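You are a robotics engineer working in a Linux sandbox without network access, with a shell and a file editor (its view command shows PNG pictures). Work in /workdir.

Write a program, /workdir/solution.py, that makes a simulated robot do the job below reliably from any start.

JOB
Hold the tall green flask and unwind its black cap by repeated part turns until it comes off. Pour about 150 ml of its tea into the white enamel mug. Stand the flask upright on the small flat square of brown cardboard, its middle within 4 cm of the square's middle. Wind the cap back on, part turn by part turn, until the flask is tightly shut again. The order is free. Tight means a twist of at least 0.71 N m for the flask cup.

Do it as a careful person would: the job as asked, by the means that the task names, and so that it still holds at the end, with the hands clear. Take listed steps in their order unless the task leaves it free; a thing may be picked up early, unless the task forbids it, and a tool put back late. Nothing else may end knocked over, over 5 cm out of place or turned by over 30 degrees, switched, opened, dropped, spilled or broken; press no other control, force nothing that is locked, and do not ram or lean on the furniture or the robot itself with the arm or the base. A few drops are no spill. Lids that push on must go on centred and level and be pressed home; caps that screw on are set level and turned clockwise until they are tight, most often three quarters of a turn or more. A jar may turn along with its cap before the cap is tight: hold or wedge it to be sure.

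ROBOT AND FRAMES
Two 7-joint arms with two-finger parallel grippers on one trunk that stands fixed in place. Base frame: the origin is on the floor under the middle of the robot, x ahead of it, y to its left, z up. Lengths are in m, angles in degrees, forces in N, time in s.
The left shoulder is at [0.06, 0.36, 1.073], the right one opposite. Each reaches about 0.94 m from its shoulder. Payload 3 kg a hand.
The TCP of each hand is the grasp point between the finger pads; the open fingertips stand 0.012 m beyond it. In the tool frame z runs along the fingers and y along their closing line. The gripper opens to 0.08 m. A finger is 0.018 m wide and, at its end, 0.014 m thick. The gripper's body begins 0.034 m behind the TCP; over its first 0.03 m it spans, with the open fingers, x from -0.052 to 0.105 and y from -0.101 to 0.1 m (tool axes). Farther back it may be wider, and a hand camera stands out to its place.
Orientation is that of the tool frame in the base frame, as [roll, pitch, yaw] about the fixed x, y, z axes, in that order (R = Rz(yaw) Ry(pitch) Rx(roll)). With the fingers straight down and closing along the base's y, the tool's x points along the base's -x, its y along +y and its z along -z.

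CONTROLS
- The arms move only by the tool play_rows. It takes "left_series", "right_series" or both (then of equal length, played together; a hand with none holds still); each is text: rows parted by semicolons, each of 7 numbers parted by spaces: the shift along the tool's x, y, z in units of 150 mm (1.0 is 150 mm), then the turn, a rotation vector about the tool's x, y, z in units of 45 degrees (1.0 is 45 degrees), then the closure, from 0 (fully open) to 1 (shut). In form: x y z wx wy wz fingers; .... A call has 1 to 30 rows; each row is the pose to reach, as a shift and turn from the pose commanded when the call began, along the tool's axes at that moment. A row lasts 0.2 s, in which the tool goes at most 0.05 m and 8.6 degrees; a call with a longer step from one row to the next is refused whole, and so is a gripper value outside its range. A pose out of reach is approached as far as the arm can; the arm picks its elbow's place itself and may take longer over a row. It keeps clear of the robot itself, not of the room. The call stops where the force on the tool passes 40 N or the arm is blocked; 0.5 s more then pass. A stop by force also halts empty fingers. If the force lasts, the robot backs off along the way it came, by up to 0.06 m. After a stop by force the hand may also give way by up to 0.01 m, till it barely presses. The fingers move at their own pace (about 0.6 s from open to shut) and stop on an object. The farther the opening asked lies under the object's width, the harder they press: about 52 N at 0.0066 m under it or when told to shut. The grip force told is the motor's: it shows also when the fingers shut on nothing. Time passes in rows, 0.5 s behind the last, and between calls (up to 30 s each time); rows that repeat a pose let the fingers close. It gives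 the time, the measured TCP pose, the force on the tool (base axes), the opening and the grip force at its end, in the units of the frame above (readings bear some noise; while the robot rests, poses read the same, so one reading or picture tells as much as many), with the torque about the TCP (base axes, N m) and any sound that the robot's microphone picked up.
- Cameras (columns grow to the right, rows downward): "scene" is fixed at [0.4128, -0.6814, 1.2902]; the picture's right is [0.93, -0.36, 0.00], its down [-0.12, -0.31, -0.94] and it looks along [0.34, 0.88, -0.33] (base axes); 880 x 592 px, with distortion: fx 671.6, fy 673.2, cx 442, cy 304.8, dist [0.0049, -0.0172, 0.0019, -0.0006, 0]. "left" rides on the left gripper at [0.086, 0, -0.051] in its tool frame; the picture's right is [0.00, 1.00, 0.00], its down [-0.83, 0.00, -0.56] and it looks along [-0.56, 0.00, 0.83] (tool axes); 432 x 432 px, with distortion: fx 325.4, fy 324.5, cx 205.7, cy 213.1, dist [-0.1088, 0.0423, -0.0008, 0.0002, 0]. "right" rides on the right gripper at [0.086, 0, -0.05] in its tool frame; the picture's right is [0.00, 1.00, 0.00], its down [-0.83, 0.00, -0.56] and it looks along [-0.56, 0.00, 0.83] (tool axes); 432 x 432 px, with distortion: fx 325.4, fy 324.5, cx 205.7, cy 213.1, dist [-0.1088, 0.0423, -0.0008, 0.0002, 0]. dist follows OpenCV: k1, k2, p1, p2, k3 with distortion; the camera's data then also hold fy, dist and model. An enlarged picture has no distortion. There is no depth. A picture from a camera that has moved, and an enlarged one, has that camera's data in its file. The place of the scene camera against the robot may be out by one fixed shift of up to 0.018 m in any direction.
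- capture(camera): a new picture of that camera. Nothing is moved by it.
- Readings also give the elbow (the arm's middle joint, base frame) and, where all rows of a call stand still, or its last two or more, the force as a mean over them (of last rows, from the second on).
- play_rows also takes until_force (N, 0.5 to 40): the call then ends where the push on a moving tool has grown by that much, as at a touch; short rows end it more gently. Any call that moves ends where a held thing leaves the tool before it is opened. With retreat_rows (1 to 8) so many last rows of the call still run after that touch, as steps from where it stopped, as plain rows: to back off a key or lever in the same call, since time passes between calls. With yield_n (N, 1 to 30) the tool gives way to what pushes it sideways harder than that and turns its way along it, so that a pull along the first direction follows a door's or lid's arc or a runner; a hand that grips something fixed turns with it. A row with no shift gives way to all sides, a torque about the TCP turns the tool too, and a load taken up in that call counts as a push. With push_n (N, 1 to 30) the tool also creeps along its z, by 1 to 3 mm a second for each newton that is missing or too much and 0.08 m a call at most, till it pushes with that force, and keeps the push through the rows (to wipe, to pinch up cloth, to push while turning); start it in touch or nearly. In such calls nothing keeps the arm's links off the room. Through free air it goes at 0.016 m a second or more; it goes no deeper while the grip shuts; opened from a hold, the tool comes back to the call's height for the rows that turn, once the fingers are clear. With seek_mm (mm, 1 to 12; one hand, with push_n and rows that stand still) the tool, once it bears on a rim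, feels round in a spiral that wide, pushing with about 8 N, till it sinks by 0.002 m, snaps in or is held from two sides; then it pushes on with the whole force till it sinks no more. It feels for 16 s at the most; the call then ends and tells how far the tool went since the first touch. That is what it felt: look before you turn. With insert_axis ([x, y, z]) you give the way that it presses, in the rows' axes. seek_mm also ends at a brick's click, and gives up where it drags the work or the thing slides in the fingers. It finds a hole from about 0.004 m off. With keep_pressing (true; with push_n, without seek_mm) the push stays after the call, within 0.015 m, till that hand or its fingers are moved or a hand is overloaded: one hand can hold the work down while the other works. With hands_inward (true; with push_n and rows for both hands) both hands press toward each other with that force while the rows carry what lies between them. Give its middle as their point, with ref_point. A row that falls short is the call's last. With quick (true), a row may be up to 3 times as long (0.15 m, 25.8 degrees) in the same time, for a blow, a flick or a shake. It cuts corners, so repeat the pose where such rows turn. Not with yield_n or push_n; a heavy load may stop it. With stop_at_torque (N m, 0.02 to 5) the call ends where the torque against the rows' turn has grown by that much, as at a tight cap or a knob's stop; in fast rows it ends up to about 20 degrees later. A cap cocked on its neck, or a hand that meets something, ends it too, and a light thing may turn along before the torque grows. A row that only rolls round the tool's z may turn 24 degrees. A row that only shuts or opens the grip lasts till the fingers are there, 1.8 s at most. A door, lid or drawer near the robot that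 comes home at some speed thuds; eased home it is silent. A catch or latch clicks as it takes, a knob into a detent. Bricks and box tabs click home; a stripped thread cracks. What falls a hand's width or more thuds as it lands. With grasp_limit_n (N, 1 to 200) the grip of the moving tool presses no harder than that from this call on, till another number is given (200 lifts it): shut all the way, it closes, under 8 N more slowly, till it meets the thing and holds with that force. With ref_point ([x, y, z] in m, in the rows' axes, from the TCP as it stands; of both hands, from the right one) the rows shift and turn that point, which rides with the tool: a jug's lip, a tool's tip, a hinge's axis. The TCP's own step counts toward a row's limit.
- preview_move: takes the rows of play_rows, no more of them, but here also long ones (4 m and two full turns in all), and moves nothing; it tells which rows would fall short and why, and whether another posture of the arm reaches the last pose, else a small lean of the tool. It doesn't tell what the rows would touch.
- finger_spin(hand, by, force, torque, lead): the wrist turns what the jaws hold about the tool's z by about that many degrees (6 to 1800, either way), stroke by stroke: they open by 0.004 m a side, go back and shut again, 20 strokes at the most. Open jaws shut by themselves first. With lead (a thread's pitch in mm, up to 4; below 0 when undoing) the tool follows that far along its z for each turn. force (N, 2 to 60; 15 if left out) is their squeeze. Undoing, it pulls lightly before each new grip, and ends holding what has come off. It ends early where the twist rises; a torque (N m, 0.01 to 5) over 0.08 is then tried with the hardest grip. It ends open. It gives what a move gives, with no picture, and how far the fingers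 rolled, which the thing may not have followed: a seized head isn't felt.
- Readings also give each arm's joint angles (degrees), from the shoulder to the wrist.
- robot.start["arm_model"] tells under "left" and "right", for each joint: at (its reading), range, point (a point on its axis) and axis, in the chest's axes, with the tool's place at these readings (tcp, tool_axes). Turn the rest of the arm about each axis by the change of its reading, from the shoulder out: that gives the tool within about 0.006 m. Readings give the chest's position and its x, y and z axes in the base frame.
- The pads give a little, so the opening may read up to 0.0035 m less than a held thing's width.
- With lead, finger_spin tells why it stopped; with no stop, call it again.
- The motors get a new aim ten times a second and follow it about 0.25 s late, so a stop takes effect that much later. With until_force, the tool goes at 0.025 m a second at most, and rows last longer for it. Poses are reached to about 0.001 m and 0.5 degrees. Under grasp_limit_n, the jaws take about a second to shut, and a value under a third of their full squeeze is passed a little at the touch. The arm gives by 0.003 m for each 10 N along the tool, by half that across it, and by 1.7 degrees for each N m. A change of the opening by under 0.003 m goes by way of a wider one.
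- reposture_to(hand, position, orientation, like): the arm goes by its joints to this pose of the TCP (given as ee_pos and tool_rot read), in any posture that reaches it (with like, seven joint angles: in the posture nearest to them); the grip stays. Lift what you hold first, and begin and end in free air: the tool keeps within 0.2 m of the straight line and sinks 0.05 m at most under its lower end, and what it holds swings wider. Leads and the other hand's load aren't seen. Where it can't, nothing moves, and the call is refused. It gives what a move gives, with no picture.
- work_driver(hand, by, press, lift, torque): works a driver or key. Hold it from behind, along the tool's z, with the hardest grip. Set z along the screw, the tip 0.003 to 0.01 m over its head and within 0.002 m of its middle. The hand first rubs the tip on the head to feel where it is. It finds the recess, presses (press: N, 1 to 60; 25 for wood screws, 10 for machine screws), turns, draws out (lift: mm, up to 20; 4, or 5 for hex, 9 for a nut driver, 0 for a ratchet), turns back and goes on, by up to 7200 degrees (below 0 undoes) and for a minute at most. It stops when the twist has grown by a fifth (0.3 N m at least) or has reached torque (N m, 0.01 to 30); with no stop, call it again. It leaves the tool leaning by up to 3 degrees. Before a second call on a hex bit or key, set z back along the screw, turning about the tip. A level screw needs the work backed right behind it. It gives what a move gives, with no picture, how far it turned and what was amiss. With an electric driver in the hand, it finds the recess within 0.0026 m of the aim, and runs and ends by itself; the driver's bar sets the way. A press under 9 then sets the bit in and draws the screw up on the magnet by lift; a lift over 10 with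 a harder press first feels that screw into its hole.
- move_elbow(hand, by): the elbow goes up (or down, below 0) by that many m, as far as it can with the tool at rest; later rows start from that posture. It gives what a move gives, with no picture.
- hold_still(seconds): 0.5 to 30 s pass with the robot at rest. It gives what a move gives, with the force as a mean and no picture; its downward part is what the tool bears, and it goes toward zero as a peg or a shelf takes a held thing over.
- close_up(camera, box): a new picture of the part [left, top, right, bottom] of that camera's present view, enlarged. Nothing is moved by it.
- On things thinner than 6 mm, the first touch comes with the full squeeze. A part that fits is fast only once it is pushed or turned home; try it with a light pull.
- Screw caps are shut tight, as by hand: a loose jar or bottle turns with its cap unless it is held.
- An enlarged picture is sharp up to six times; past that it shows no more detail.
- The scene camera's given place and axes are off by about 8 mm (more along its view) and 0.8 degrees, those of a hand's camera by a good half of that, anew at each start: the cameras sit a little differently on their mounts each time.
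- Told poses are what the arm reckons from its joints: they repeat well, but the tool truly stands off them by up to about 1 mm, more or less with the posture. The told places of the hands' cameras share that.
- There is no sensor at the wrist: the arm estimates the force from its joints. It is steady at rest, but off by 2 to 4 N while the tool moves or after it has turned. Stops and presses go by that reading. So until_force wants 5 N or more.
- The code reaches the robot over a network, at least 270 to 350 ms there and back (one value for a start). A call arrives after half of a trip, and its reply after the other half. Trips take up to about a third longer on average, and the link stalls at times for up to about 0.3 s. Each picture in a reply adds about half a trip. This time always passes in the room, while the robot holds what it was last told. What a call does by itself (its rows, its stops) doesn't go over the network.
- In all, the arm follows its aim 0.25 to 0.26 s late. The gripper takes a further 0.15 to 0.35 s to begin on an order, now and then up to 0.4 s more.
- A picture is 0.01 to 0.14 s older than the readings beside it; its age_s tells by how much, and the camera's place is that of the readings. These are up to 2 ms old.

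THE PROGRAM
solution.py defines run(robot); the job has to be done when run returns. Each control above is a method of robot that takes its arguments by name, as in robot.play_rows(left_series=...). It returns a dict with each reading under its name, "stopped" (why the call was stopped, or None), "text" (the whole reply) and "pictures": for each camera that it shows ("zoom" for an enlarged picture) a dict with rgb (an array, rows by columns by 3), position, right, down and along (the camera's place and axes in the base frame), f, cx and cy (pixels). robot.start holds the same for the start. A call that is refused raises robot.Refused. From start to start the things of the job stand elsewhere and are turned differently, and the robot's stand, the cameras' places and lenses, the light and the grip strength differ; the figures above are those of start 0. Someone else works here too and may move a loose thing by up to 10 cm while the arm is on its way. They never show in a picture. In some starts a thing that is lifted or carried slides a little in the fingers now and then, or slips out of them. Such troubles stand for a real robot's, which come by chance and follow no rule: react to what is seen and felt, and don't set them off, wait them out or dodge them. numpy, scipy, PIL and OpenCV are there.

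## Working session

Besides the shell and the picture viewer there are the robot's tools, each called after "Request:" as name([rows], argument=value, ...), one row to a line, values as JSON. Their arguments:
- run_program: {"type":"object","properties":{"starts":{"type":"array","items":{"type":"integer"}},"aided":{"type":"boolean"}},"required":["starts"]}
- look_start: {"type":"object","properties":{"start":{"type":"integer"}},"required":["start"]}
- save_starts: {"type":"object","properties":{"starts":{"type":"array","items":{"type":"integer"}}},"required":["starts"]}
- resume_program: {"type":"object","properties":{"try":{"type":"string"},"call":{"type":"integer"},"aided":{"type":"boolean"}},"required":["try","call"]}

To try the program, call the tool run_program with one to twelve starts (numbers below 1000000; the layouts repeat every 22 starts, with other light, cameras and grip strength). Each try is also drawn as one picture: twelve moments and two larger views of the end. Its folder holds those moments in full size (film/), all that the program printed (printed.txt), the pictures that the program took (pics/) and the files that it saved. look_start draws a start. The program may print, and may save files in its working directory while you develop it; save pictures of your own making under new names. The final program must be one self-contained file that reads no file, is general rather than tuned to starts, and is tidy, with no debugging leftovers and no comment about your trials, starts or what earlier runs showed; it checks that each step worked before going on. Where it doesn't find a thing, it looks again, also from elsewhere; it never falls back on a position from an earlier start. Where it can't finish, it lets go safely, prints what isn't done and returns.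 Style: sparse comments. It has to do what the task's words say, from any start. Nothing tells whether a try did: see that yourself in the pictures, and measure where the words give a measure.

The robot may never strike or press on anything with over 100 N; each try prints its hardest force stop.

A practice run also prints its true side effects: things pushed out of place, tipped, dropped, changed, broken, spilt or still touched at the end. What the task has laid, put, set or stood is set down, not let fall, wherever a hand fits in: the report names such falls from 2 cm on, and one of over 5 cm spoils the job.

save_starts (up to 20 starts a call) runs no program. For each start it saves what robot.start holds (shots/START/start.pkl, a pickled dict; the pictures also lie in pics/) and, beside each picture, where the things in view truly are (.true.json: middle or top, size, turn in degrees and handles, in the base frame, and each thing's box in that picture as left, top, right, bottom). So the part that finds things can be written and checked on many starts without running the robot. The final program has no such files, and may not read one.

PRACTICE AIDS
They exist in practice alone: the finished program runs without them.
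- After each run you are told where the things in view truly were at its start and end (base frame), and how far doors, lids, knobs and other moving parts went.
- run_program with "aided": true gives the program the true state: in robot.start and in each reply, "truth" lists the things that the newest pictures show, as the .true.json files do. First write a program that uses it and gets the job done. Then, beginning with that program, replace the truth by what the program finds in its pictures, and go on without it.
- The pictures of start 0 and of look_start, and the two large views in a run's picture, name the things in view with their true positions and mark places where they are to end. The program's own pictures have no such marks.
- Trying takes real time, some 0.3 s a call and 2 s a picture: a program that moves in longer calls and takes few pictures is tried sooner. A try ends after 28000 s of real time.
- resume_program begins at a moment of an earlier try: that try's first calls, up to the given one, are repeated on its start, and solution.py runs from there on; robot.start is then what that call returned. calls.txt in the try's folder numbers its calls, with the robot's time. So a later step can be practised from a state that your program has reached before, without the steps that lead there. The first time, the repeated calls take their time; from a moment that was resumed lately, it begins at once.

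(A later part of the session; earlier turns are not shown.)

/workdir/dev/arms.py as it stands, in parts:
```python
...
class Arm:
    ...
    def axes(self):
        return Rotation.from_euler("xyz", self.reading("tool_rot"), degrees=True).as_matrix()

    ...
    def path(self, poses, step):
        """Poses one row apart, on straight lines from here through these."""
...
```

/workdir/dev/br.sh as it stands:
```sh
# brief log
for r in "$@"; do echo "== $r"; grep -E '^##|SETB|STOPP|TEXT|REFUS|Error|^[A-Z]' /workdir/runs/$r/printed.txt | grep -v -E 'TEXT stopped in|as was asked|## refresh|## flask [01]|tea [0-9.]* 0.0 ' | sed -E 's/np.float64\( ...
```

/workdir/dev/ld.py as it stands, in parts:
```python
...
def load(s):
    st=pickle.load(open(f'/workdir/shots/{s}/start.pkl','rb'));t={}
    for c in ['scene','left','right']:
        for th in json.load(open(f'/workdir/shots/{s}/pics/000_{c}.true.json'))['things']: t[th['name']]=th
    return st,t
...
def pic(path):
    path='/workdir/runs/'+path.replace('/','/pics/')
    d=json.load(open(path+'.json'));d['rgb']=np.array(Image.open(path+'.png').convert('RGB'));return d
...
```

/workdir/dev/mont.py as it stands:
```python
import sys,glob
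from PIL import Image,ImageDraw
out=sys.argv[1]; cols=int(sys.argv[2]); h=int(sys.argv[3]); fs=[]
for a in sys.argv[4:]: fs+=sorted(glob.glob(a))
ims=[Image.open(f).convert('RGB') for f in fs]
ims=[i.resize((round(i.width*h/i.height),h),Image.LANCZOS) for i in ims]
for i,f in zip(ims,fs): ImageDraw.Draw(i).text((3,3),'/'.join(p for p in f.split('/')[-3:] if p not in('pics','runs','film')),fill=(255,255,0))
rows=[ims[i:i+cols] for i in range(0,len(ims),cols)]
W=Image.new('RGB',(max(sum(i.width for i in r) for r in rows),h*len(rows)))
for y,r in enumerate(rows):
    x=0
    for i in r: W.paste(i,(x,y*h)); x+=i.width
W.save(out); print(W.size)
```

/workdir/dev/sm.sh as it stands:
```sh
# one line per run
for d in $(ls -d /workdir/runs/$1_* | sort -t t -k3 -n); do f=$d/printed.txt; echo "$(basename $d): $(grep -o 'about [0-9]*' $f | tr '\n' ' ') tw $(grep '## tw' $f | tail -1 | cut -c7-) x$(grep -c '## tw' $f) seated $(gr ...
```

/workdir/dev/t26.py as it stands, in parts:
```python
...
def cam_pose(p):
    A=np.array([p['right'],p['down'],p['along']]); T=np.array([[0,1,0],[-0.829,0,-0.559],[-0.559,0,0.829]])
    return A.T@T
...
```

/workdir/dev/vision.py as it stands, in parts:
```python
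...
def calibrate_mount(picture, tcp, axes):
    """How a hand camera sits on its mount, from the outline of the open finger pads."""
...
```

Request:
run_program(starts=[1001,2011,2029,2063,2066,2080,2084,2087,2088,2042], aided=true)

```text
start 1001: the program ran to its end; ended at 219 s after 137 calls; force stops 0; side effects: none; picture: runs/039_start1001/film.png
truly, at the start (base frame, m): vacuum flask middle [0.557, -0.5, 0.926], turned 99.0 degrees; enamel mug middle [0.48, -0.599, 0.841], turned -45.0 degrees; cardboard scrap middle [0.448, -0.393, 0.802], turned 156.0 degrees; flask cup middle [0.557, -0.5, 1.032], turned 99.0 degrees; grey tongue panel middle [0.325, -0.593, 0.801], its own corners [[0.357, -0.662, 0.801], [0.393, -0.625, 0.801], [0.307, -0.528, 0.801], [0.26, -0.576, 0.801]], 100% lying open
truly, at the end (base frame, m): vacuum flask middle [0.448, -0.395, 0.93], turned 134.0 degrees; enamel mug middle [0.48, -0.599, 0.841], turned -45.0 degrees; cardboard scrap middle [0.449, -0.394, 0.802], turned 155.0 degrees; flask cup middle [0.448, -0.395, 1.036], turned 178.0 degrees; grey tongue panel middle [0.325, -0.593, 0.801], its own corners [[0.357, -0.662, 0.801], [0.393, -0.625, 0.801], [0.307, -0.528, 0.801], [0.26, -0.576, 0.801]], 100% lying open; grey tongue panel middle [0.258, -0.661, 0.801], its own corners [[0.296, -0.725, 0.801], [0.329, -0.685, 0.801], [0.233, -0.598, 0.801], [0.191, -0.65, 0.801]], 100% lying open; lot card middle [0.467, -0.679, 0.8], turned -135.0 degrees; grey tongue panel middle [0.191, -0.728, 0.801], its own corners [[0.236, -0.788, 0.801], [0.264, -0.745, 0.801], [0.16, -0.668, 0.801], [0.123, -0.724, 0.801]], 100% lying open; rubber stamp middle [0.52, -0.795, 0.839], turned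 -135.0 degrees; open plastic bag middle [0.667, -0.36, 0.824]; middle top drawer middle [0.583, -0.455, 0.664], slid to 0.0 (shut 0.0, open 0.33); ink pad middle [0.424, -0.863, 0.808], turned -45.0 degrees; right top drawer middle [0.287, -0.753, 0.664], slid to 0.0 (shut 0.0, open 0.33)
truly, parts that move: middle top drawer slides from 0 (shut) to 330 (open) mm: 0 at the start, 0 to 0 on the way, 0 at the end; right top drawer slides from 0 (shut) to 330 (open) mm: 0 at the start, 0 to 0 on the way, 0 at the end; kitchen scale tare button slides from 0 (shut) to 2 (open) mm: -0 at the start, -0 to -0 on the way, -0 at the end

start 2011: the program ran to its end; ended at 232 s after 153 calls; force stops 0; side effects: none; picture: runs/039_start2011/film.png
truly, at the start (base frame, m): vacuum flask middle [0.623, -0.123, 0.926], turned 151.0 degrees; enamel mug middle [0.763, -0.135, 0.841], turned 0.0 degrees; cardboard scrap middle [0.649, 0.0, 0.802], turned 103.0 degrees; flask cup middle [0.623, -0.123, 1.032], turned 151.0 degrees; grey tongue panel middle [0.65, -0.43, 0.801], its own corners [[0.724, -0.441, 0.801], [0.713, -0.39, 0.801], [0.585, -0.41, 0.801], [0.599, -0.475, 0.801]], 100% lying open; grey tongue panel middle [0.65, -0.335, 0.801], its own corners [[0.722, -0.354, 0.801], [0.717, -0.302, 0.801], [0.588, -0.308, 0.801], [0.595, -0.375, 0.801]], 100% lying open; grey tongue panel middle [0.649, -0.24, 0.801], its own corners [[0.72, -0.266, 0.801], [0.72, -0.214, 0.801], [0.591, -0.206, 0.801], [0.591, -0.274, 0.801]], 100% lying open
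truly, at the end (base frame, m): vacuum flask middle [0.647, -0.002, 0.93], turned 161.0 degrees; enamel mug middle [0.763, -0.135, 0.841], turned 0.0 degrees; cardboard scrap middle [0.647, 0.003, 0.802], turned 104.0 degrees; flask cup middle [0.647, -0.002, 1.036], turned -156.0 degrees; grey tongue panel middle [0.649, -0.24, 0.801], its own corners [[0.72, -0.266, 0.801], [0.72, -0.214, 0.801], [0.591, -0.206, 0.801], [0.591, -0.274, 0.801]], 100% lying open; grey tongue panel middle [0.65, -0.335, 0.801], its own corners [[0.722, -0.354, 0.801], [0.717, -0.302, 0.801], [0.588, -0.308, 0.801], [0.595, -0.375, 0.801]], 100% lying open; lot card middle [0.81, -0.2, 0.8], turned -90.0 degrees; grey tongue panel middle [0.65, -0.43, 0.801], its own corners [[0.724, -0.441, 0.801], [0.713, -0.39, 0.801], [0.585, -0.41, 0.801], [0.599, -0.475, 0.801]], 100% lying open; kitchen scale tare button middle [0.624, 0.325, 0.819], slid to -0.0 (shut 0.0, open 0.002); open plastic bag middle [0.727, 0.167, 0.824]; rubber stamp middle [0.93, -0.245, 0.839], turned -90.0 degrees; middle top drawer middle [0.734, 0.04, 0.664], slid to 0.0 (shut 0.0, open 0.33); kitchen scale middle [0.71, 0.38, 0.809], turned -90.0 degrees; right top drawer middle [0.735, -0.38, 0.664], slid to 0.0 (shut 0.0, open 0.33); ink pad middle [0.91, -0.36, 0.808], turned 0.0 degrees
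truly, parts that move: right top drawer slides from 0 (shut) to 330 (open) mm: 0 at the start, 0 to 0 on the way, 0 at the end; middle top drawer slides from 0 (shut) to 330 (open) mm: 0 at the start, 0 to 0 on the way, 0 at the end; kitchen scale tare button slides from 0 (shut) to 2 (open) mm: -0 at the start, -0 to -0 on the way, -0 at the end

start 2029: the program ran to its end; ended at 194 s after 125 calls; force stops 0; side effects: none; picture: runs/039_start2029/film.png
truly, at the start (base frame, m): vacuum flask middle [0.749, -0.032, 0.926], turned -79.0 degrees; enamel mug middle [0.763, -0.185, 0.841], turned 0.0 degrees; cardboard scrap middle [0.624, -0.145, 0.802], turned 42.0 degrees; flask cup middle [0.749, -0.032, 1.032], turned -80.0 degrees; kitchen scale tare button middle [0.624, 0.275, 0.819], slid to -0.0 (shut 0.0, open 0.002)
truly, at the end (base frame, m): vacuum flask middle [0.621, -0.144, 0.93], turned -73.0 degrees; enamel mug middle [0.763, -0.185, 0.841], turned 0.0 degrees; cardboard scrap middle [0.626, -0.146, 0.802], turned 42.0 degrees; flask cup middle [0.621, -0.144, 1.036], turned -38.0 degrees; grey tongue panel middle [0.649, -0.29, 0.801], its own corners [[0.72, -0.316, 0.801], [0.72, -0.264, 0.801], [0.591, -0.256, 0.801], [0.591, -0.324, 0.801]], 100% lying open; grey tongue panel middle [0.65, -0.385, 0.801], its own corners [[0.722, -0.404, 0.801], [0.717, -0.352, 0.801], [0.588, -0.358, 0.801], [0.595, -0.425, 0.801]], 100% lying open; lot card middle [0.81, -0.25, 0.8], turned -90.0 degrees; kitchen scale tare button middle [0.624, 0.275, 0.819], slid to -0.0 (shut 0.0, open 0.002); open plastic bag middle [0.727, 0.117, 0.824]; right top drawer middle [0.735, -0.43, 0.664], slid to 0.0 (shut 0.0, open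 0.33); rubber stamp middle [0.93, -0.295, 0.839], turned -90.0 degrees; kitchen scale middle [0.71, 0.33, 0.809], turned -90.0 degrees; ink pad middle [0.91, -0.41, 0.808], turned 0.0 degrees
truly, parts that move: kitchen scale tare button slides from 0 (shut) to 2 (open) mm: -0 at the start, -0 to -0 on the way, -0 at the end; middle top drawer slides from 0 (shut) to 330 (open) mm: 0 at the start, 0 to 0 on the way, 0 at the end; right top drawer slides from 0 (shut) to 330 (open) mm: 0 at the start, 0 to 0 on the way, 0 at the end

start 2063: the program ran to its end; ended at 227 s after 144 calls; force stops 0; side effects: none; picture: runs/039_start2063/film.png
truly, at the start (base frame, m): vacuum flask middle [0.661, -0.12, 0.926], turned 168.0 degrees; enamel mug middle [0.813, -0.135, 0.841], turned 0.0 degrees; cardboard scrap middle [0.87, 0.007, 0.802], turned 171.0 degrees; flask cup middle [0.661, -0.12, 1.032], turned 168.0 degrees
truly, at the end (base frame, m): vacuum flask middle [0.863, 0.006, 0.93], turned 158.0 degrees; enamel mug middle [0.813, -0.135, 0.841], turned 0.0 degrees; cardboard scrap middle [0.87, 0.007, 0.802], turned 171.0 degrees; flask cup middle [0.863, 0.006, 1.036], turned -158.0 degrees; lot card middle [0.86, -0.2, 0.8], turned -90.0 degrees; grey tongue panel middle [0.699, -0.24, 0.801], its own corners [[0.77, -0.266, 0.801], [0.77, -0.214, 0.801], [0.641, -0.206, 0.801], [0.641, -0.274, 0.801]], 100% lying open; rubber stamp middle [0.98, -0.245, 0.839], turned -90.0 degrees; grey tongue panel middle [0.7, -0.335, 0.801], its own corners [[0.772, -0.354, 0.801], [0.767, -0.302, 0.801], [0.638, -0.308, 0.801], [0.645, -0.375, 0.801]], 100% lying open; open plastic bag middle [0.777, 0.167, 0.824]; kitchen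 scale tare button middle [0.674, 0.325, 0.819], slid to -0.0 (shut 0.0, open 0.002); kitchen scale middle [0.76, 0.38, 0.809], turned -90.0 degrees; middle top drawer middle [0.784, 0.04, 0.664], slid to 0.0 (shut 0.0, open 0.33); clipboard middle [1.07, -0.04, 0.809], turned 0.0 degrees; ink pad middle [0.96, -0.36, 0.808], turned 0.0 degrees; grey tongue panel middle [0.7, -0.43, 0.801], its own corners [[0.774, -0.441, 0.801], [0.763, -0.39, 0.801], [0.635, -0.41, 0.801], [0.649, -0.475, 0.801]], 100% lying open; right top drawer middle [0.785, -0.38, 0.664], slid to 0.0 (shut 0.0, open 0.33)
truly, parts that move: right top drawer slides from 0 (shut) to 330 (open) mm: 0 at the start, 0 to 0 on the way, 0 at the end; middle top drawer slides from 0 (shut) to 330 (open) mm: 0 at the start, 0 to 0 on the way, 0 at the end; kitchen scale tare button slides from 0 (shut) to 2 (open) mm: -0 at the start, -0 to -0 on the way, -0 at the end

start 2066: the program ran to its end; ended at 214 s after 139 calls; force stops 0; side effects: none; picture: runs/039_start2066/film.png
truly, at the start (base frame, m): vacuum flask middle [0.574, -0.466, 0.926], turned -151.0 degrees; enamel mug middle [0.515, -0.564, 0.841], turned -45.0 degrees; cardboard scrap middle [0.45, -0.411, 0.802], turned 144.0 degrees; flask cup middle [0.574, -0.466, 1.032], turned -151.0 degrees; grey tongue panel middle [0.36, -0.558, 0.801], its own corners [[0.392, -0.626, 0.801], [0.429, -0.59, 0.801], [0.343, -0.493, 0.801], [0.295, -0.54, 0.801]], 100% lying open
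truly, at the end (base frame, m): vacuum flask middle [0.449, -0.411, 0.93], turned -126.0 degrees; enamel mug middle [0.515, -0.564, 0.841], turned -45.0 degrees; cardboard scrap middle [0.451, -0.414, 0.802], turned 144.0 degrees; flask cup middle [0.449, -0.411, 1.036], turned -81.0 degrees; grey tongue panel middle [0.36, -0.558, 0.801], its own corners [[0.392, -0.626, 0.801], [0.429, -0.59, 0.801], [0.343, -0.493, 0.801], [0.295, -0.54, 0.801]], 100% lying open; grey tongue panel middle [0.293, -0.625, 0.801], its own corners [[0.332, -0.69, 0.801], [0.364, -0.649, 0.801], [0.269, -0.562, 0.801], [0.227, -0.614, 0.801]], 100% lying open; lot card middle [0.502, -0.643, 0.8], turned -135.0 degrees; grey tongue panel middle [0.226, -0.693, 0.801], its own corners [[0.271, -0.753, 0.801], [0.299, -0.709, 0.801], [0.195, -0.633, 0.801], [0.159, -0.689, 0.801]], 100% lying open; rubber stamp middle [0.555, -0.76, 0.839], turned -135.0 degrees; ink pad middle [0.46, -0.827, 0.808], turned -45.0 degrees; right top drawer middle [0.322, -0.718, 0.664], slid to 0.0 (shut 0.0, open 0.33); open plastic bag middle [0.703, -0.325, 0.824]; middle top drawer middle [0.618, -0.42, 0.664], slid to 0.0 (shut 0.0, open 0.33)
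truly, parts that move: middle top drawer slides from 0 (shut) to 330 (open) mm: 0 at the start, 0 to 0 on the way, 0 at the end; kitchen scale tare button slides from 0 (shut) to 2 (open) mm: -0 at the start, -0 to -0 on the way, -0 at the end; right top drawer slides from 0 (shut) to 330 (open) mm: 0 at the start, 0 to 0 on the way, 0 at the end

start 2080: the program ran to its end; ended at 210 s after 130 calls; force stops 0; side effects: none; picture: runs/039_start2080/film.png
truly, at the start (base frame, m): vacuum flask middle [0.729, -0.058, 0.926], turned -15.0 degrees; enamel mug middle [0.763, -0.185, 0.841], turned 0.0 degrees; cardboard scrap middle [0.591, -0.118, 0.802], turned -116.0 degrees; flask cup middle [0.729, -0.058, 1.032], turned -15.0 degrees; kitchen scale tare button middle [0.624, 0.275, 0.819], slid to -0.0 (shut 0.0, open 0.002); open plastic bag middle [0.727, 0.117, 0.824]; kitchen scale middle [0.71, 0.33, 0.809], turned -90.0 degrees
truly, at the end (base frame, m): vacuum flask middle [0.595, -0.123, 0.93], turned -19.0 degrees; enamel mug middle [0.763, -0.185, 0.841], turned 0.0 degrees; cardboard scrap middle [0.592, -0.121, 0.802], turned -116.0 degrees; flask cup middle [0.595, -0.123, 1.036], turned 28.0 degrees; grey tongue panel middle [0.649, -0.29, 0.801], its own corners [[0.72, -0.316, 0.801], [0.72, -0.264, 0.801], [0.591, -0.256, 0.801], [0.591, -0.324, 0.801]], 100% lying open; grey tongue panel middle [0.65, -0.385, 0.801], its own corners [[0.722, -0.404, 0.801], [0.717, -0.352, 0.801], [0.588, -0.358, 0.801], [0.595, -0.425, 0.801]], 100% lying open; grey tongue panel middle [0.65, -0.48, 0.801], its own corners [[0.724, -0.491, 0.801], [0.713, -0.44, 0.801], [0.585, -0.46, 0.801], [0.599, -0.525, 0.801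]], 100% lying open; lot card middle [0.81, -0.25, 0.8], turned -90.0 degrees; kitchen scale tare button middle [0.624, 0.275, 0.819], slid to -0.0 (shut 0.0, open 0.002); open plastic bag middle [0.727, 0.117, 0.824]; right top drawer middle [0.735, -0.43, 0.664], slid to 0.0 (shut 0.0, open 0.33)
truly, parts that move: kitchen scale tare button slides from 0 (shut) to 2 (open) mm: -0 at the start, -0 to -0 on the way, -0 at the end; middle top drawer slides from 0 (shut) to 330 (open) mm: 0 at the start, 0 to 0 on the way, 0 at the end; right top drawer slides from 0 (shut) to 330 (open) mm: 0 at the start, 0 to 0 on the way, 0 at the end

start 2084: the program ran to its end; ended at 240 s after 152 calls; force stops 0; side effects: none; picture: runs/039_start2084/film.png
truly, at the start (base frame, m): vacuum flask middle [0.881, -0.02, 0.926], turned -69.0 degrees; enamel mug middle [0.813, -0.135, 0.841], turned 0.0 degrees; cardboard scrap middle [0.711, -0.002, 0.802], turned 74.0 degrees; grey tongue panel middle [0.699, -0.24, 0.801], its own corners [[0.77, -0.266, 0.801], [0.77, -0.214, 0.801], [0.641, -0.206, 0.801], [0.641, -0.274, 0.801]], 100% lying open
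truly, at the end (base frame, m): vacuum flask middle [0.715, -0.002, 0.93], turned -65.0 degrees; enamel mug middle [0.813, -0.135, 0.841], turned 0.0 degrees; cardboard scrap middle [0.712, -0.001, 0.802], turned 73.0 degrees; flask cup middle [0.715, -0.002, 1.036], turned -15.0 degrees; grey tongue panel middle [0.699, -0.24, 0.801], its own corners [[0.77, -0.266, 0.801], [0.77, -0.214, 0.801], [0.641, -0.206, 0.801], [0.641, -0.274, 0.801]], 100% lying open; grey tongue panel middle [0.7, -0.335, 0.801], its own corners [[0.772, -0.354, 0.801], [0.767, -0.302, 0.801], [0.638, -0.308, 0.801], [0.645, -0.375, 0.801]], 100% lying open; lot card middle [0.86, -0.2, 0.8], turned -90.0 degrees; grey tongue panel middle [0.7, -0.43, 0.801], its own corners [[0.774, -0.441, 0.801], [0.763, -0.39, 0.801], [0.635, -0.41, 0.801], [0.649, -0.475, 0.801]], 100% lying open; kitchen scale tare button middle [0.674, 0.325, 0.819], slid to -0.0 (shut 0.0, open 0.002); open plastic bag middle [0.777, 0.167, 0.824]; rubber stamp middle [0.98, -0.245, 0.839], turned -90.0 degrees; middle top drawer middle [0.784, 0.04, 0.664], slid to 0.0 (shut 0.0, open 0.33); kitchen scale middle [0.76, 0.38, 0.809], turned -90.0 degrees; right top drawer middle [0.785, -0.38, 0.664], slid to 0.0 (shut 0.0, open 0.33); ink pad middle [0.96, -0.36, 0.808], turned 0.0 degrees
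truly, parts that move: middle top drawer slides from 0 (shut) to 330 (open) mm: 0 at the start, 0 to 0 on the way, 0 at the end; right top drawer slides from 0 (shut) to 330 (open) mm: 0 at the start, 0 to 0 on the way, 0 at the end; kitchen scale tare button slides from 0 (shut) to 2 (open) mm: -0 at the start, -0 to -0 on the way, -0 at the end

start 2087: the program ran to its end; ended at 238 s after 153 calls; force stops 0; side effects: none; picture: runs/039_start2087/film.png
truly, at the start (base frame, m): vacuum flask middle [0.608, -0.135, 0.926], turned -72.0 degrees; enamel mug middle [0.763, -0.135, 0.841], turned 0.0 degrees; cardboard scrap middle [0.695, 0.013, 0.802], turned -166.0 degrees; flask cup middle [0.608, -0.135, 1.032], turned -72.0 degrees; open plastic bag middle [0.727, 0.167, 0.824]; kitchen scale tare button middle [0.624, 0.325, 0.819], slid to -0.0 (shut 0.0, open 0.002)
truly, at the end (base frame, m): vacuum flask middle [0.69, 0.012, 0.93], turned -64.0 degrees; enamel mug middle [0.763, -0.135, 0.841], turned 0.0 degrees; cardboard scrap middle [0.697, 0.013, 0.802], turned -166.0 degrees; flask cup middle [0.69, 0.012, 1.036], turned -15.0 degrees; grey tongue panel middle [0.649, -0.24, 0.801], its own corners [[0.72, -0.266, 0.801], [0.72, -0.214, 0.801], [0.591, -0.206, 0.801], [0.591, -0.274, 0.801]], 100% lying open; lot card middle [0.81, -0.2, 0.8], turned -90.0 degrees; grey tongue panel middle [0.65, -0.335, 0.801], its own corners [[0.722, -0.354, 0.801], [0.717, -0.302, 0.801], [0.588, -0.308, 0.801], [0.595, -0.375, 0.801]], 100% lying open; open plastic bag middle [0.727, 0.167, 0.824]; kitchen scale tare button middle [0.624, 0.325, 0.819], slid to -0.0 (shut 0.0, open 0.002); grey tongue panel middle [0.65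, -0.43, 0.801], its own corners [[0.724, -0.441, 0.801], [0.713, -0.39, 0.801], [0.585, -0.41, 0.801], [0.599, -0.475, 0.801]], 100% lying open; rubber stamp middle [0.93, -0.245, 0.839], turned -90.0 degrees; middle top drawer middle [0.734, 0.04, 0.664], slid to 0.0 (shut 0.0, open 0.33); kitchen scale middle [0.71, 0.38, 0.809], turned -90.0 degrees; ink pad middle [0.91, -0.36, 0.808], turned 0.0 degrees; right top drawer middle [0.735, -0.38, 0.664], slid to 0.0 (shut 0.0, open 0.33); clipboard middle [1.02, -0.04, 0.809], turned 0.0 degrees
truly, parts that move: kitchen scale tare button slides from 0 (shut) to 2 (open) mm: -0 at the start, -0 to -0 on the way, -0 at the end; right top drawer slides from 0 (shut) to 330 (open) mm: 0 at the start, 0 to 0 on the way, 0 at the end; middle top drawer slides from 0 (shut) to 330 (open) mm: 0 at the start, 0 to 0 on the way, 0 at the end

start 2088: the program ran to its end; ended at 212 s after 135 calls; force stops 0; side effects: none; picture: runs/039_start2088/film.png
truly, at the start (base frame, m): vacuum flask middle [0.574, -0.466, 0.926], turned -151.0 degrees; enamel mug middle [0.515, -0.564, 0.841], turned -45.0 degrees; cardboard scrap middle [0.45, -0.411, 0.802], turned 144.0 degrees; flask cup middle [0.574, -0.466, 1.032], turned -151.0 degrees
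truly, at the end (base frame, m): vacuum flask middle [0.451, -0.417, 0.93], turned -128.0 degrees; enamel mug middle [0.515, -0.564, 0.841], turned -45.0 degrees; cardboard scrap middle [0.45, -0.411, 0.802], turned 144.0 degrees; flask cup middle [0.451, -0.417, 1.036], turned -78.0 degrees; grey tongue panel middle [0.36, -0.558, 0.801], its own corners [[0.392, -0.626, 0.801], [0.429, -0.59, 0.801], [0.343, -0.493, 0.801], [0.295, -0.54, 0.801]], 100% lying open; grey tongue panel middle [0.293, -0.625, 0.801], its own corners [[0.332, -0.69, 0.801], [0.364, -0.649, 0.801], [0.269, -0.562, 0.801], [0.227, -0.614, 0.801]], 100% lying open; lot card middle [0.502, -0.643, 0.8], turned -135.0 degrees; grey tongue panel middle [0.226, -0.693, 0.801], its own corners [[0.271, -0.753, 0.801], [0.299, -0.709, 0.801], [0.195, -0.633, 0.801], [0.159, -0.689, 0.801]], 100% lying open; rubber stamp middle [0.555, -0.76, 0.839], turned -135.0 degrees; ink pad middle [0.46, -0.827, 0.808], turned -45.0 degrees; right top drawer middle [0.322, -0.718, 0.664], slid to 0.0 (shut 0.0, open 0.33); middle top drawer middle [0.618, -0.42, 0.664], slid to 0.0 (shut 0.0, open 0.33); open plastic bag middle [0.703, -0.325, 0.824]
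truly, parts that move: middle top drawer slides from 0 (shut) to 330 (open) mm: 0 at the start, 0 to 0 on the way, 0 at the end; kitchen scale tare button slides from 0 (shut) to 2 (open) mm: -0 at the start, -0 to -0 on the way, -0 at the end; right top drawer slides from 0 (shut) to 330 (open) mm: 0 at the start, 0 to 0 on the way, 0 at the end

start 2042: the program ran to its end; ended at 192 s after 111 calls; force stops 0; side effects: card scrap was pushed out of place; picture: runs/039_start2042/film.png
truly, at the start (base frame, m): vacuum flask middle [0.646, -0.049, 0.926], turned -2.0 degrees; enamel mug middle [0.763, -0.185, 0.841], turned 0.0 degrees; cardboard scrap middle [0.604, -0.191, 0.802], turned -99.0 degrees; flask cup middle [0.646, -0.049, 1.032], turned -2.0 degrees
truly, at the end (base frame, m): vacuum flask middle [0.573, -0.231, 0.93], turned 13.0 degrees; enamel mug middle [0.763, -0.185, 0.841], turned 0.0 degrees; cardboard scrap middle [0.574, -0.233, 0.802], turned -104.0 degrees; flask cup middle [0.573, -0.231, 1.036], turned 13.0 degrees; grey tongue panel middle [0.638, -0.316, 0.801], its own corners [[0.713, -0.313, 0.801], [0.693, -0.265, 0.801], [0.57, -0.308, 0.801], [0.596, -0.369, 0.801]], 100% lying open; grey tongue panel middle [0.654, -0.397, 0.801], its own corners [[0.729, -0.399, 0.801], [0.713, -0.35, 0.801], [0.588, -0.383, 0.801], [0.609, -0.447, 0.801]], 100% lying open; grey tongue panel middle [0.65, -0.48, 0.801], its own corners [[0.724, -0.491, 0.801], [0.713, -0.44, 0.801], [0.585, -0.46, 0.801], [0.599, -0.525, 0.801]], 100% lying open; lot card middle [0.81, -0.25, 0.8], turned -90.0 degrees; open plastic bag middle [0.727, 0.117, 0.824]; right top drawer middle [0.735, -0.43, 0.664], slid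 to 0.0 (shut 0.0, open 0.33); kitchen scale tare button middle [0.624, 0.275, 0.819], slid to -0.0 (shut 0.0, open 0.002)
truly, parts that move: middle top drawer slides from 0 (shut) to 330 (open) mm: 0 at the start, 0 to 0 on the way, 0 at the end; right top drawer slides from 0 (shut) to 330 (open) mm: 0 at the start, 0 to 0 on the way, 0 at the end; kitchen scale tare button slides from 0 (shut) to 2 (open) mm: -0 at the start, -0 to -0 on the way, -0 at the end
```

```bash
cd /workdir; sh dev/sm.sh 039; W=100 sh dev/br.sh 039_start2042
```

```text
039_start1001: about 145  tw 1.35 x9 seated -0.0014  
039_start2011: about 152  tw 1.31 x6 seated -0.001  1 ## SETBACK uncap the flask slid in the fingers|
039_start2029: about 150  tw 1.16 x5 seated -0.0008  
039_start2042:  tw  x0 seated  1 ## SETBACK uncap the right arm stopped short (out of reach)|3 ## SETBACK uncap the left arm stopped short (stopped in row 2 (left ha|1 ## SETBACK stand the flask does not stand on the cardboard|1 ## SETBACK stand the right arm stopped short (stopped in row 3 (right |1 Not done: the tea is not poured.|
039_start2063: about 147  tw 1.17 x13 seated -0.0002  
039_start2066: about 150  tw 1.36 x6 seated 0.0042  1 ## SETBACK uncap the flask slid in the fingers|
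039_start2080: about 150  tw 1.25 x8 seated 0.0502 -0.0003  
039_start2084: about 142  tw 1.22 x9 seated -0.001  1 ## SETBACK uncap the cap does not come clear of the neck|
039_start2087: about 159  tw 1.19 x8 seated 0.004  1 ## SETBACK seat_cap the flask slid in the fingers|
039_start2088: about 152  tw 1.21 x8 seated -0.0009  
== 039_start2042
STEP survey None None None
STEP uncap [ 0.64 -0.05 0.8 ] [ 0.752 -0.184 0.879] [ 0.606 -0.19 0.804]|flask 2 (([ 0.6481, -0.0477, 0.8 ]), ([-0., 0., 1.])) (([-0.2, 0.2]), 0.91)|held [30.7 0.2 15.5] 0.31 0.01|held [41.5 -0.4 12.5] 0.36 0.02|held [40. 0. 14.] 0.0 0.03|SETBACK uncap the right arm stopped short (out of reach)
STEP uncap [ 0.6481 -0.0477 0.8 ] [ 0.752 -0.184 0.879] [ 0.606 -0.19 0.804]|held [38. -1.5 8. ] 0.0 0.05|held [38. -1.5 8. ] 0.0 0.05|held [30. 2.4 16.6] 0.36 0.01|held [37.8 -0.6 15.8] 0.0 0.01|held [12. -1.5 6. ] 0.0 0.03|held [24. -1.5 4. ] 0.0 0.03|rest -0.0141|lean 6|held [30. -1.5 4. ] 0.0 0.03
STEP uncap [ 0.6481 -0.0477 0.8 ] [ 0.752 -0.184 0.879] [ 0.606 -0.19 0.804]|held [28. -1.5 4. ] 0.0 0.03|held [22. -1.5 4. ] 0.0 0.03|rest -0.0144|lean 6|held [37.9 -1.2 15. ] 0.0 0.02
STEP uncap [ 0.6481 -0.0477 0.8 ] [ 0.752 -0.184 0.879] [ 0.606 -0.19 0.804]|held [32. 0. 16.] 0.0 0.03|held [28.9 2.3 17.2] 0.0 0.03|rest -0.0143|lean 6|held [36.4 0.7 15.5] 0.0 0.03
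STEP stand [ 0.6481 -0.0477 0.8 ] [ 0.752 -0.184 0.879] [ 0.606 -0.19 0.804]|held [52.4 -1. 16.3] 0.19 0.02|end (([ 0.6273, -0.1529, 0.8 ]), ([-0., 0., 1.])) [ 0.576 -0.232 0.804] 0.8691|SETBACK stand the flask does not stand on the cardboard
STEP stand [ 0.6003 -0.1923 0.8 ] [ 0.752 -0.184 0.879] [ 0.576 -0.232 0.804]|flask 2 (([ 0.6246, -0.1565, 0.8 ]), ([-0., 0., 1.])) (([0. , 0.4]), 0.97)|held [36.4 1.4 15.7] 0.28 0.02| STOPPED stopped in row 3 (right hand): the held thing left the tool; the commanded pose is now the |SETBACK stand the right arm stopped short (stopped in row 3 (right hand): the held thing left the to
STEP stand [ 0.6246 -0.1565 0.8 ] [ 0.752 -0.184 0.879] [ 0.576 -0.232 0.804]|flask 2 (([ 0.6146, -0.166 , 0.8 ]), ([0.0171, 0.0703, 0.9974])) (([1., 4.]), 1.0)|held [33.6 0.2 14.3] 0.36 0.04|held [37.2 1.4 14.2] 0.31 0.03|held [39.2 1.5 13.7] 0.26 0.02|held [11.9 1.5 17.8] 0.0 0.01|end (([ 0.5777, -0.2273, 0.8 ]), ([-0., 0., 1.])) None 0.2871|Not done: the tea is not poured.|
```

View /workdir/runs/039_start2042/film.png

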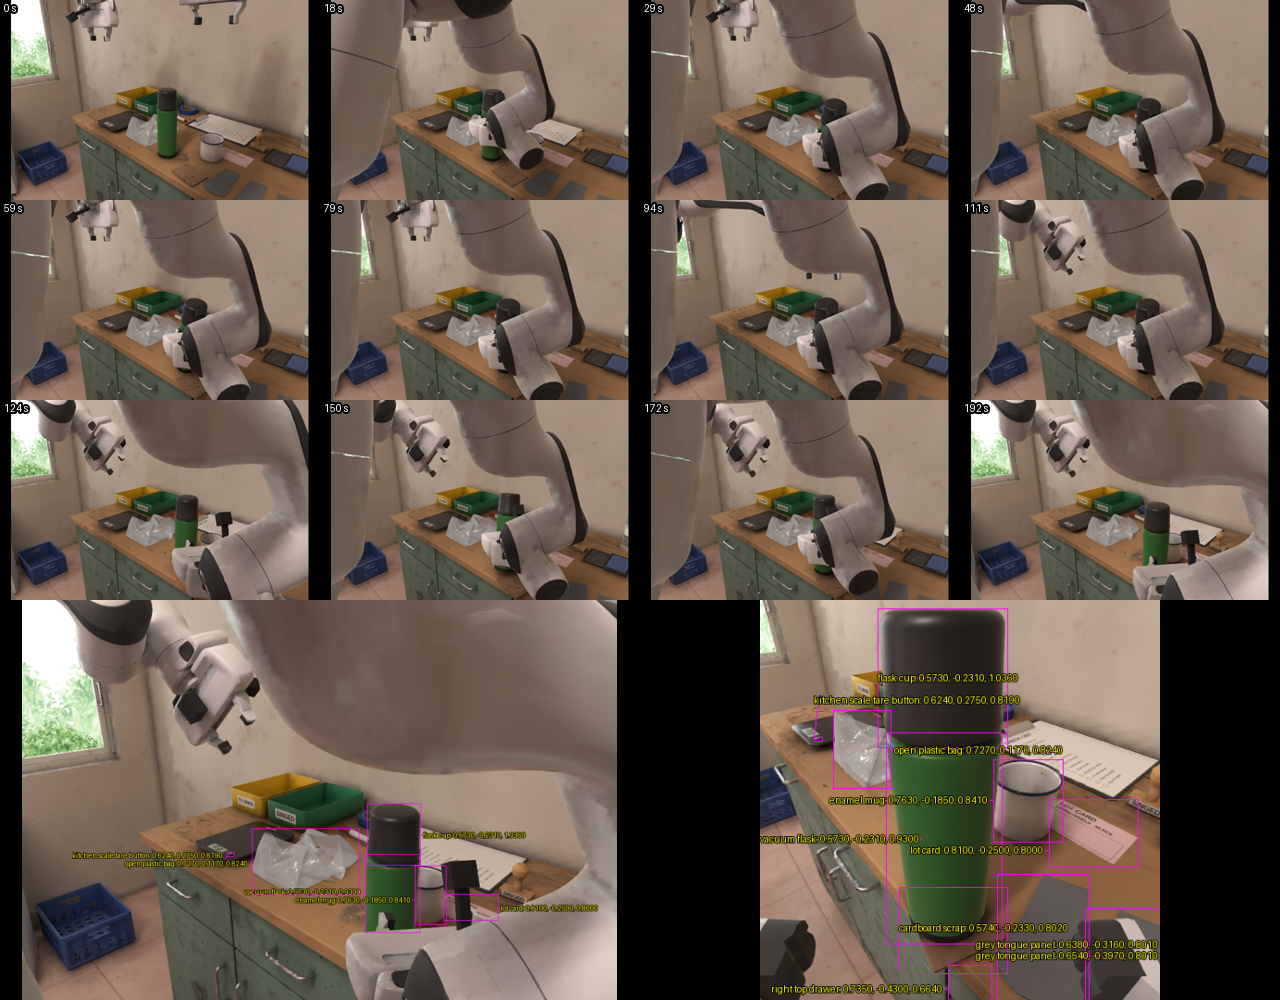

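```bash
cd /workdir; sed -n 1,200p runs/039_start2042/printed.txt | grep -E 'TRUE vac|held|^[0-9]+ play|TEXT' | sed -n 4,34p | cut -c1-200; rm -f pics/a.png; python3 dev/mont.py pics/a.png 5 280 $(ls runs/039_start2042/pics/*_right.png | sed -n 4,11p) $(ls runs/039_start2080/pics/*_right.png | sed -n 5p) $(ls runs/039_start2029/pics/*_right.png | sed -n 5p)
```

```text
7 play_ro  R t12.2 [0.6455,-0.0528,0.9469] [-57.8,-90.0,-59.7] F[0.0,-4.7,1.0] T[-0.49,-0.08,0.24] gap 0.0799 0 q[13,27,4,123,130,68,22]
8 play_ro  R t14.2 [0.6448,-0.0526,0.948] [-163.3,-90.0,45.8] F[-0.7,-3.9,5.7] T[-0.6,0.08,0.39] gap 0.0734 55 q[13,27,4,123,129,68,22]
      TRUE vacuum flask [0.646, -0.049, 0.927] -2.0 0 inhand [-21.   -0.6   3.7]
## held [30.7  0.2 15.5] 0.31 0.01
## held [41.5 -0.4 12.5] 0.36 0.02
11 play_ro  R t17.9 [0.643,-0.0798,0.9671] [165.7,-90.0,75.3] F[-1.3,-2.8,7.6] T[-0.38,0.23,0.36] gap 0.0731 55 q[12,23,3,126,128,69,23]
      TRUE vacuum flask [0.644, -0.075, 0.927] -2.0 1 inhand [-40.1  -1.5   4.7]
## held [40.  0. 14.] 0.0 0.03
13 play_ro  R t20.0 [0.6369,-0.1047,0.9696] [-67.9,-87.6,-52.7] F[-5.5,1.9,18.1] T[0.25,0.92,0.31] gap 0.0731 55 q[10,21,2,129,128,71,25]
      TRUE vacuum flask [0.64, -0.095, 0.93] -3.0 9 inhand [-39.8  -0.7   9.3]
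## held [38.  -1.5  8. ] 0.0 0.05
## held [38.  -1.5  8. ] 0.0 0.05
16 play_ro  R t22.8 [0.6317,-0.1239,0.9672] [-24.0,-88.4,-98.1] F[-5.7,3.5,18.7] T[1.23,0.78,0.27] gap 0.0742 55 q[8,20,2,132,129,72,22]
      TRUE vacuum flask [0.637, -0.11, 0.93] -5.0 15 inhand [-37.6  -2.5  13.6]
## held [30.   2.4 16.6] 0.36 0.01
18 play_ro  R t24.9 [0.6305,-0.1508,0.9659] [62.1,-89.1,173.3] F[-2.8,5.2,17.9] T[1.08,0.56,0.07] gap 0.0734 55 q[7,18,0,134,129,72,21]
      TRUE vacuum flask [0.639, -0.137, 0.93] -6.0 15 inhand [-36.   -1.3  15.9]
## held [37.8 -0.6 15.8] 0.0 0.01
20 play_ro  R t27.1 [0.6171,-0.1758,0.9652] [90.9,-87.9,143.1] F[1.4,1.0,12.8] T[0.51,-0.37,0.29] gap 0.0731 55 q[6,16,-1,138,128,73,19]
      TRUE vacuum flask [0.627, -0.162, 0.93] -6.0 16 inhand [-35.2  -1.4  17. ]
## held [12.  -1.5  6. ] 0.0 0.03
22 play_ro  R t29.2 [0.6026,-0.195,0.965] [79.5,-89.3,153.0] F[2.6,2.2,11.6] T[0.55,-0.58,0.04] gap 0.0731 55 q[4,14,-2,141,128,74,19]
      TRUE vacuum flask [0.613, -0.181, 0.93] -8.0 16 inhand [-35.   -0.7  17.4]
## held [24.  -1.5  4. ] 0.0 0.03
24 play_ro {'until_force': 8} R t31.4 [0.603,-0.1956,0.9651] [68.4,-89.5,164.1] F[1.0,-1.3,0.6] T[-0.26,-0.04,0.19] gap 0.0731 55 q[4,14,-2,141,128,75,19]
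      TEXT stopped in row 3 (right hand): the force on the tool changed by as much as was asked; the commanded pose now lies on the row's line, as far along as the tool got
25 play_ro {'until_force': 8} R t32.9 [0.6032,-0.1956,0.9651] [68.7,-89.5,163.9] F[1.1,0.2,-0.2] T[0.07,0.0,0.08] gap 0.0731 55 q[4,14,-2,141,128,75,20]
      TEXT stopped in row 3 (right hand): the force on the tool changed by as much as was asked; the commanded pose now lies on the row's line, as far along as the tool got
26 play_ro {'until_force': 8} R t34.4 [0.6032,-0.1956,0.9651] [69.4,-89.5,163.2] F[-0.4,-0.2,0.1] T[0.06,0.03,0.03] gap 0.0731 55 q[4,14,-2,141,128,75,19]
      TEXT stopped in row 3 (right hand): the force on the tool changed by as much as was asked; the commanded pose now lies on the row's line, as far along as the tool got
27 play_ro  R t35.4 [0.5934,-0.1851,0.9659] [105.3,-84.0,127.7] F[-2.6,-1.3,-8.3] T[-0.12,-0.02,0.0] gap 0.0731 55 q[6,12,-1,142,128,72,14]
(1400, 560)
```

View /workdir/pics/a.png

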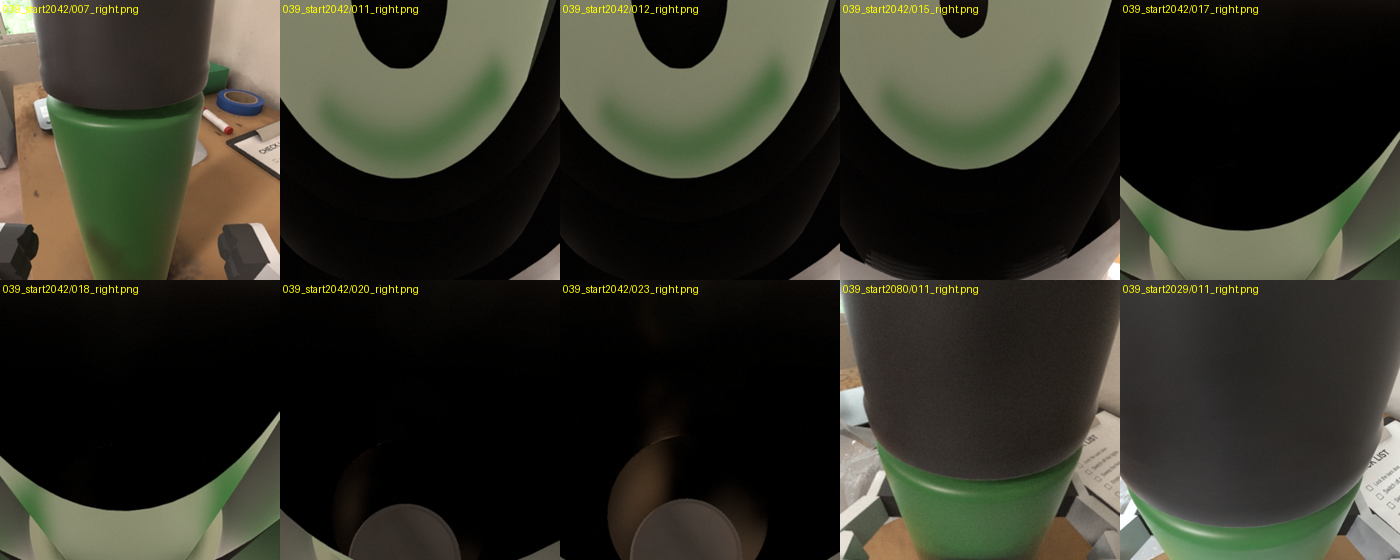

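```bash
cd /workdir/dev; cat > t29.py <<'E'
from t26 import *
fw=lambda m:1000*(0.829*m[2]-0.559*m[1])
A=sorted((round(fw(pickle.load(open(f'/workdir/shots/{s}/cal.pkl','rb'))['right'][0]),1),int(s)) for s in os.listdir('/workdir/shots'))
print(' '.join('%s:%s'%(s,f) for f,s in A[-24:]))
out=[]
for d in sorted(glob.glob('/workdir/runs/02[4-9]_*')+glob.glob('/workdir/runs/0[3-9]*_start*')):
    run=os.path.basename(d)
    if not os.path.exists(d+'/pics/000_right.png'): continue
    p=pic(run+'/000_right'); axes=Rotation.from_matrix(cam_pose(p)).as_matrix()
    H=[float(l.split()[-2]) for l in open(d+'/printed.txt') if l.startswith('## held')]
    m,sh=calibrate_mount(p,np.array(p['position'])-axes@[0.086,0,-0.0505],axes)
    if H: out.append((round(fw(m),1),round(1000*m[2],1),run,H[0],min(H),np.median(H)))
for o in sorted(out)[-12:]: print(*o)
E
python3 t29.py
```

```text
2003:5.0 36:5.1 39:5.1 2026:5.2 2110:5.3 16:5.5 2018:5.5 2014:5.7 2145:5.8 2044:6.0 2088:6.2 2063:6.6 2085:6.6 2036:6.8 20:7.6 2041:7.7 34:8.0 12:8.1 2024:8.1 2099:8.3 2011:9.0 2087:9.4 10:10.5 2042:14.7
4.7 4.3 029_start16 0.87 0.59 0.73
4.7 4.3 030_start63 0.75 0.55 0.84
4.7 7.7 027_start39 0.76 0.74 0.84
5.6 2.6 039_start2088 0.56 0.51 0.68
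5.6 7.3 030_start46 0.75 0.62 0.75
6.0 4.3 039_start2063 0.75 0.68 0.79
6.8 3.9 030_start44 0.62 0.62 0.62
7.3 10.3 028_start12 0.95 0.44 0.87
8.3 9.2 039_start2011 0.46 0.0 0.47
9.0 9.2 039_start2087 0.0 0.0 0.41
9.6 8.8 029_start10 0.0 0.0 0.56
14.1 14.8 039_start2042 0.31 0.0 0.0
```

```bash
cd /workdir; for s in 2087 2011; do grep -E 'TRUE vac.*inhand|## held|## STEP|SETB' runs/039_start$s/printed.txt | awk '/TRUE/{sub(/.*inhand/,"T");t=$0;next}{print $0, (/held/?t:"")}' | sed -E 's/^## (held )?//; s/(STEP [a-z_]*).*/\1/; s/ +/ /g' | tr '\n' '|'; echo; done; rm -f pics/a.png; python3 dev/mont.py pics/a.png 5 280 $(ls runs/039_start2087/pics/*_right.png | sed -n '6p;9p;16p;19p;26p') $(ls runs/039_start2011/pics/*_right.png | sed -n '5p;7p;8p;18p;21p')
```

```text
STEP survey|STEP uncap|[32. 0. 6.] 0.0 0.05 T [-20.3 0.5 4.5]|[32. 0. 6.] 0.0 0.04 T [-20.3 0.5 4.5]|[30. 0. 6.] 0.0 0.04 T [-21. 0.2 5.2]|[36. 0. 6.] 0.0 0.04 T [-20.8 0.2 5. ]|[50. -1.5 4. ] 0.0 0.04 T [-21.1 0.7 4.2]|[34. 1.5 4. ] 0.0 0.04 T [-20. 0.1 4.6]|[28. 1.5 4. ] 0.0 0.04 T [-20.4 1.1 3.7]|[30. 1.5 6. ] 0.0 0.04 T [-20.8 0.6 4.2]|[52. -1.5 4. ] 0.0 0.03 T [-20.8 -0.3 4.5]|[45.7 -0.1 4.4] 0.44 0.1 T [-21.1 0.5 4. ]|STEP pour|[45.7 -0.1 4.5] 0.44 0.1 T [-21.1 0.5 4. ]|[45.4 -0.9 5. ] 0.44 0.1 T [-20.9 -0.2 4.3]|[45.5 -0.8 5.1] 0.41 0.09 T [-20.5 -0.5 4.6]|[45.5 -0.4 4.8] 0.48 0.09 T [-20.4 -0.3 4. ]|[45.1 -0.4 5.2] 0.48 0.1 T [-21.2 0.3 4.2]|[45.6 -0.3 4.5] 0.56 0.11 T [-20.2 0.7 4.1]|STEP seat_cap|[46. -0.3 4.2] 0.48 0.1 T [-20.7 -0.4 4. ]|[46. -0.2 4.7] 0.44 0.1 T [-20.7 0.6 4.6]|[42.2 -0.3 5.1] 0.75 0.15 T [-24. 0.3 4.6]|[42.4 -0.2 4.6] 0.75 0.16 T [-23.6 0.9 3.5]|[35.9 0. 4.6] 0.73 0.25 T [-30.2 0.4 4.1]|SETBACK seat_cap the flask slid in the fingers |STEP seat_cap|[35.9 -0.1 4.7] 0.76 0.25 T [-30.2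 0.4 4.1]|[50.1 -0.4 4.9] 0.26 0.09 T [-29.7 0.4 4.2]|[50.1 -0.4 4.8] 0.26 0.08 T [-29.7 0.4 4.2]|STEP tighten|STEP stand|[32. 0. 6.] 0.0 0.08 T [-16.7 0.6 4.2]|
STEP survey|STEP uncap|[45.9 0.5 5.1] 0.46 0.07 T [-20.2 1.2 5.1]|[45.7 0.6 5. ] 0.51 0.06 T [-20.2 1.2 5.1]|[45.8 0.5 4.7] 0.46 0.06 T [-20.3 0.7 4.5]|[45.5 0.6 4.9] 0.51 0.06 T [-20. 1. 5.3]|[46. 0.6 5. ] 0.51 0.06 T [-20.7 1.6 4.6]|[52. 1.5 4. ] 0.0 0.11 T [-20.2 1.3 4.4]|SETBACK uncap the flask slid in the fingers |STEP uncap|[52. 1.5 4. ] 0.0 0.11 T [-20.2 1.3 4.4]|[50.4 1. 4.2] 0.36 0.06 T [-20.8 1.3 4.7]|[50.5 1. 4.2] 0.36 0.07 T [-20.8 1.3 4.7]|[50.7 0.5 3.9] 0.36 0.07 T [-15.9 0.7 4.1]|[50.3 0.8 4.2] 0.41 0.07 T [-16.7 0.6 4.8]|[50. -1.5 6. ] 0.0 0.07 T [-16.7 1. 3.4]|STEP pour|[50. -1.5 6. ] 0.0 0.07 T [-16.7 1. 3.4]|[49.1 0.2 5.2] 0.48 0.1 T [-18. 0.9 3.7]|[48.6 0.2 5.8] 0.48 0.1 T [-17.6 0.5 4.4]|[49.1 -0.9 5.3] 0.52 0.1 T [-17. 0.5 3.9]|[48.7 0.4 5.6] 0.48 0.11 T [-17.6 1.1 4.4]|[48.6 -1. 6.7] 0.44 0.09 T [-17.1 -0.5 3.9]|STEP seat_cap|[49.4 0.1 6. ] 0.44 0.11 T [-17.8 0.9 4.3]|[48.8 0.3 5.3] 0.52 0.1 T [-18.3 1.1 3.5]|[48.7 0.3 5.2] 0.52 0.1 T [-17.8 1.4 3.8]|[49.2 0.3 5.5] 0.52 0.1 T [-18.1 0.7 3.9]|[49. 0.4 5.4] 0.52 0.11 T [-17.3 0.7 3.9]|STEP tighten|STEP stand|[50.1 0.6 4.8] 0.62 0.13 T [-17.5 0.5 4.2]|
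(1400, 560)
```

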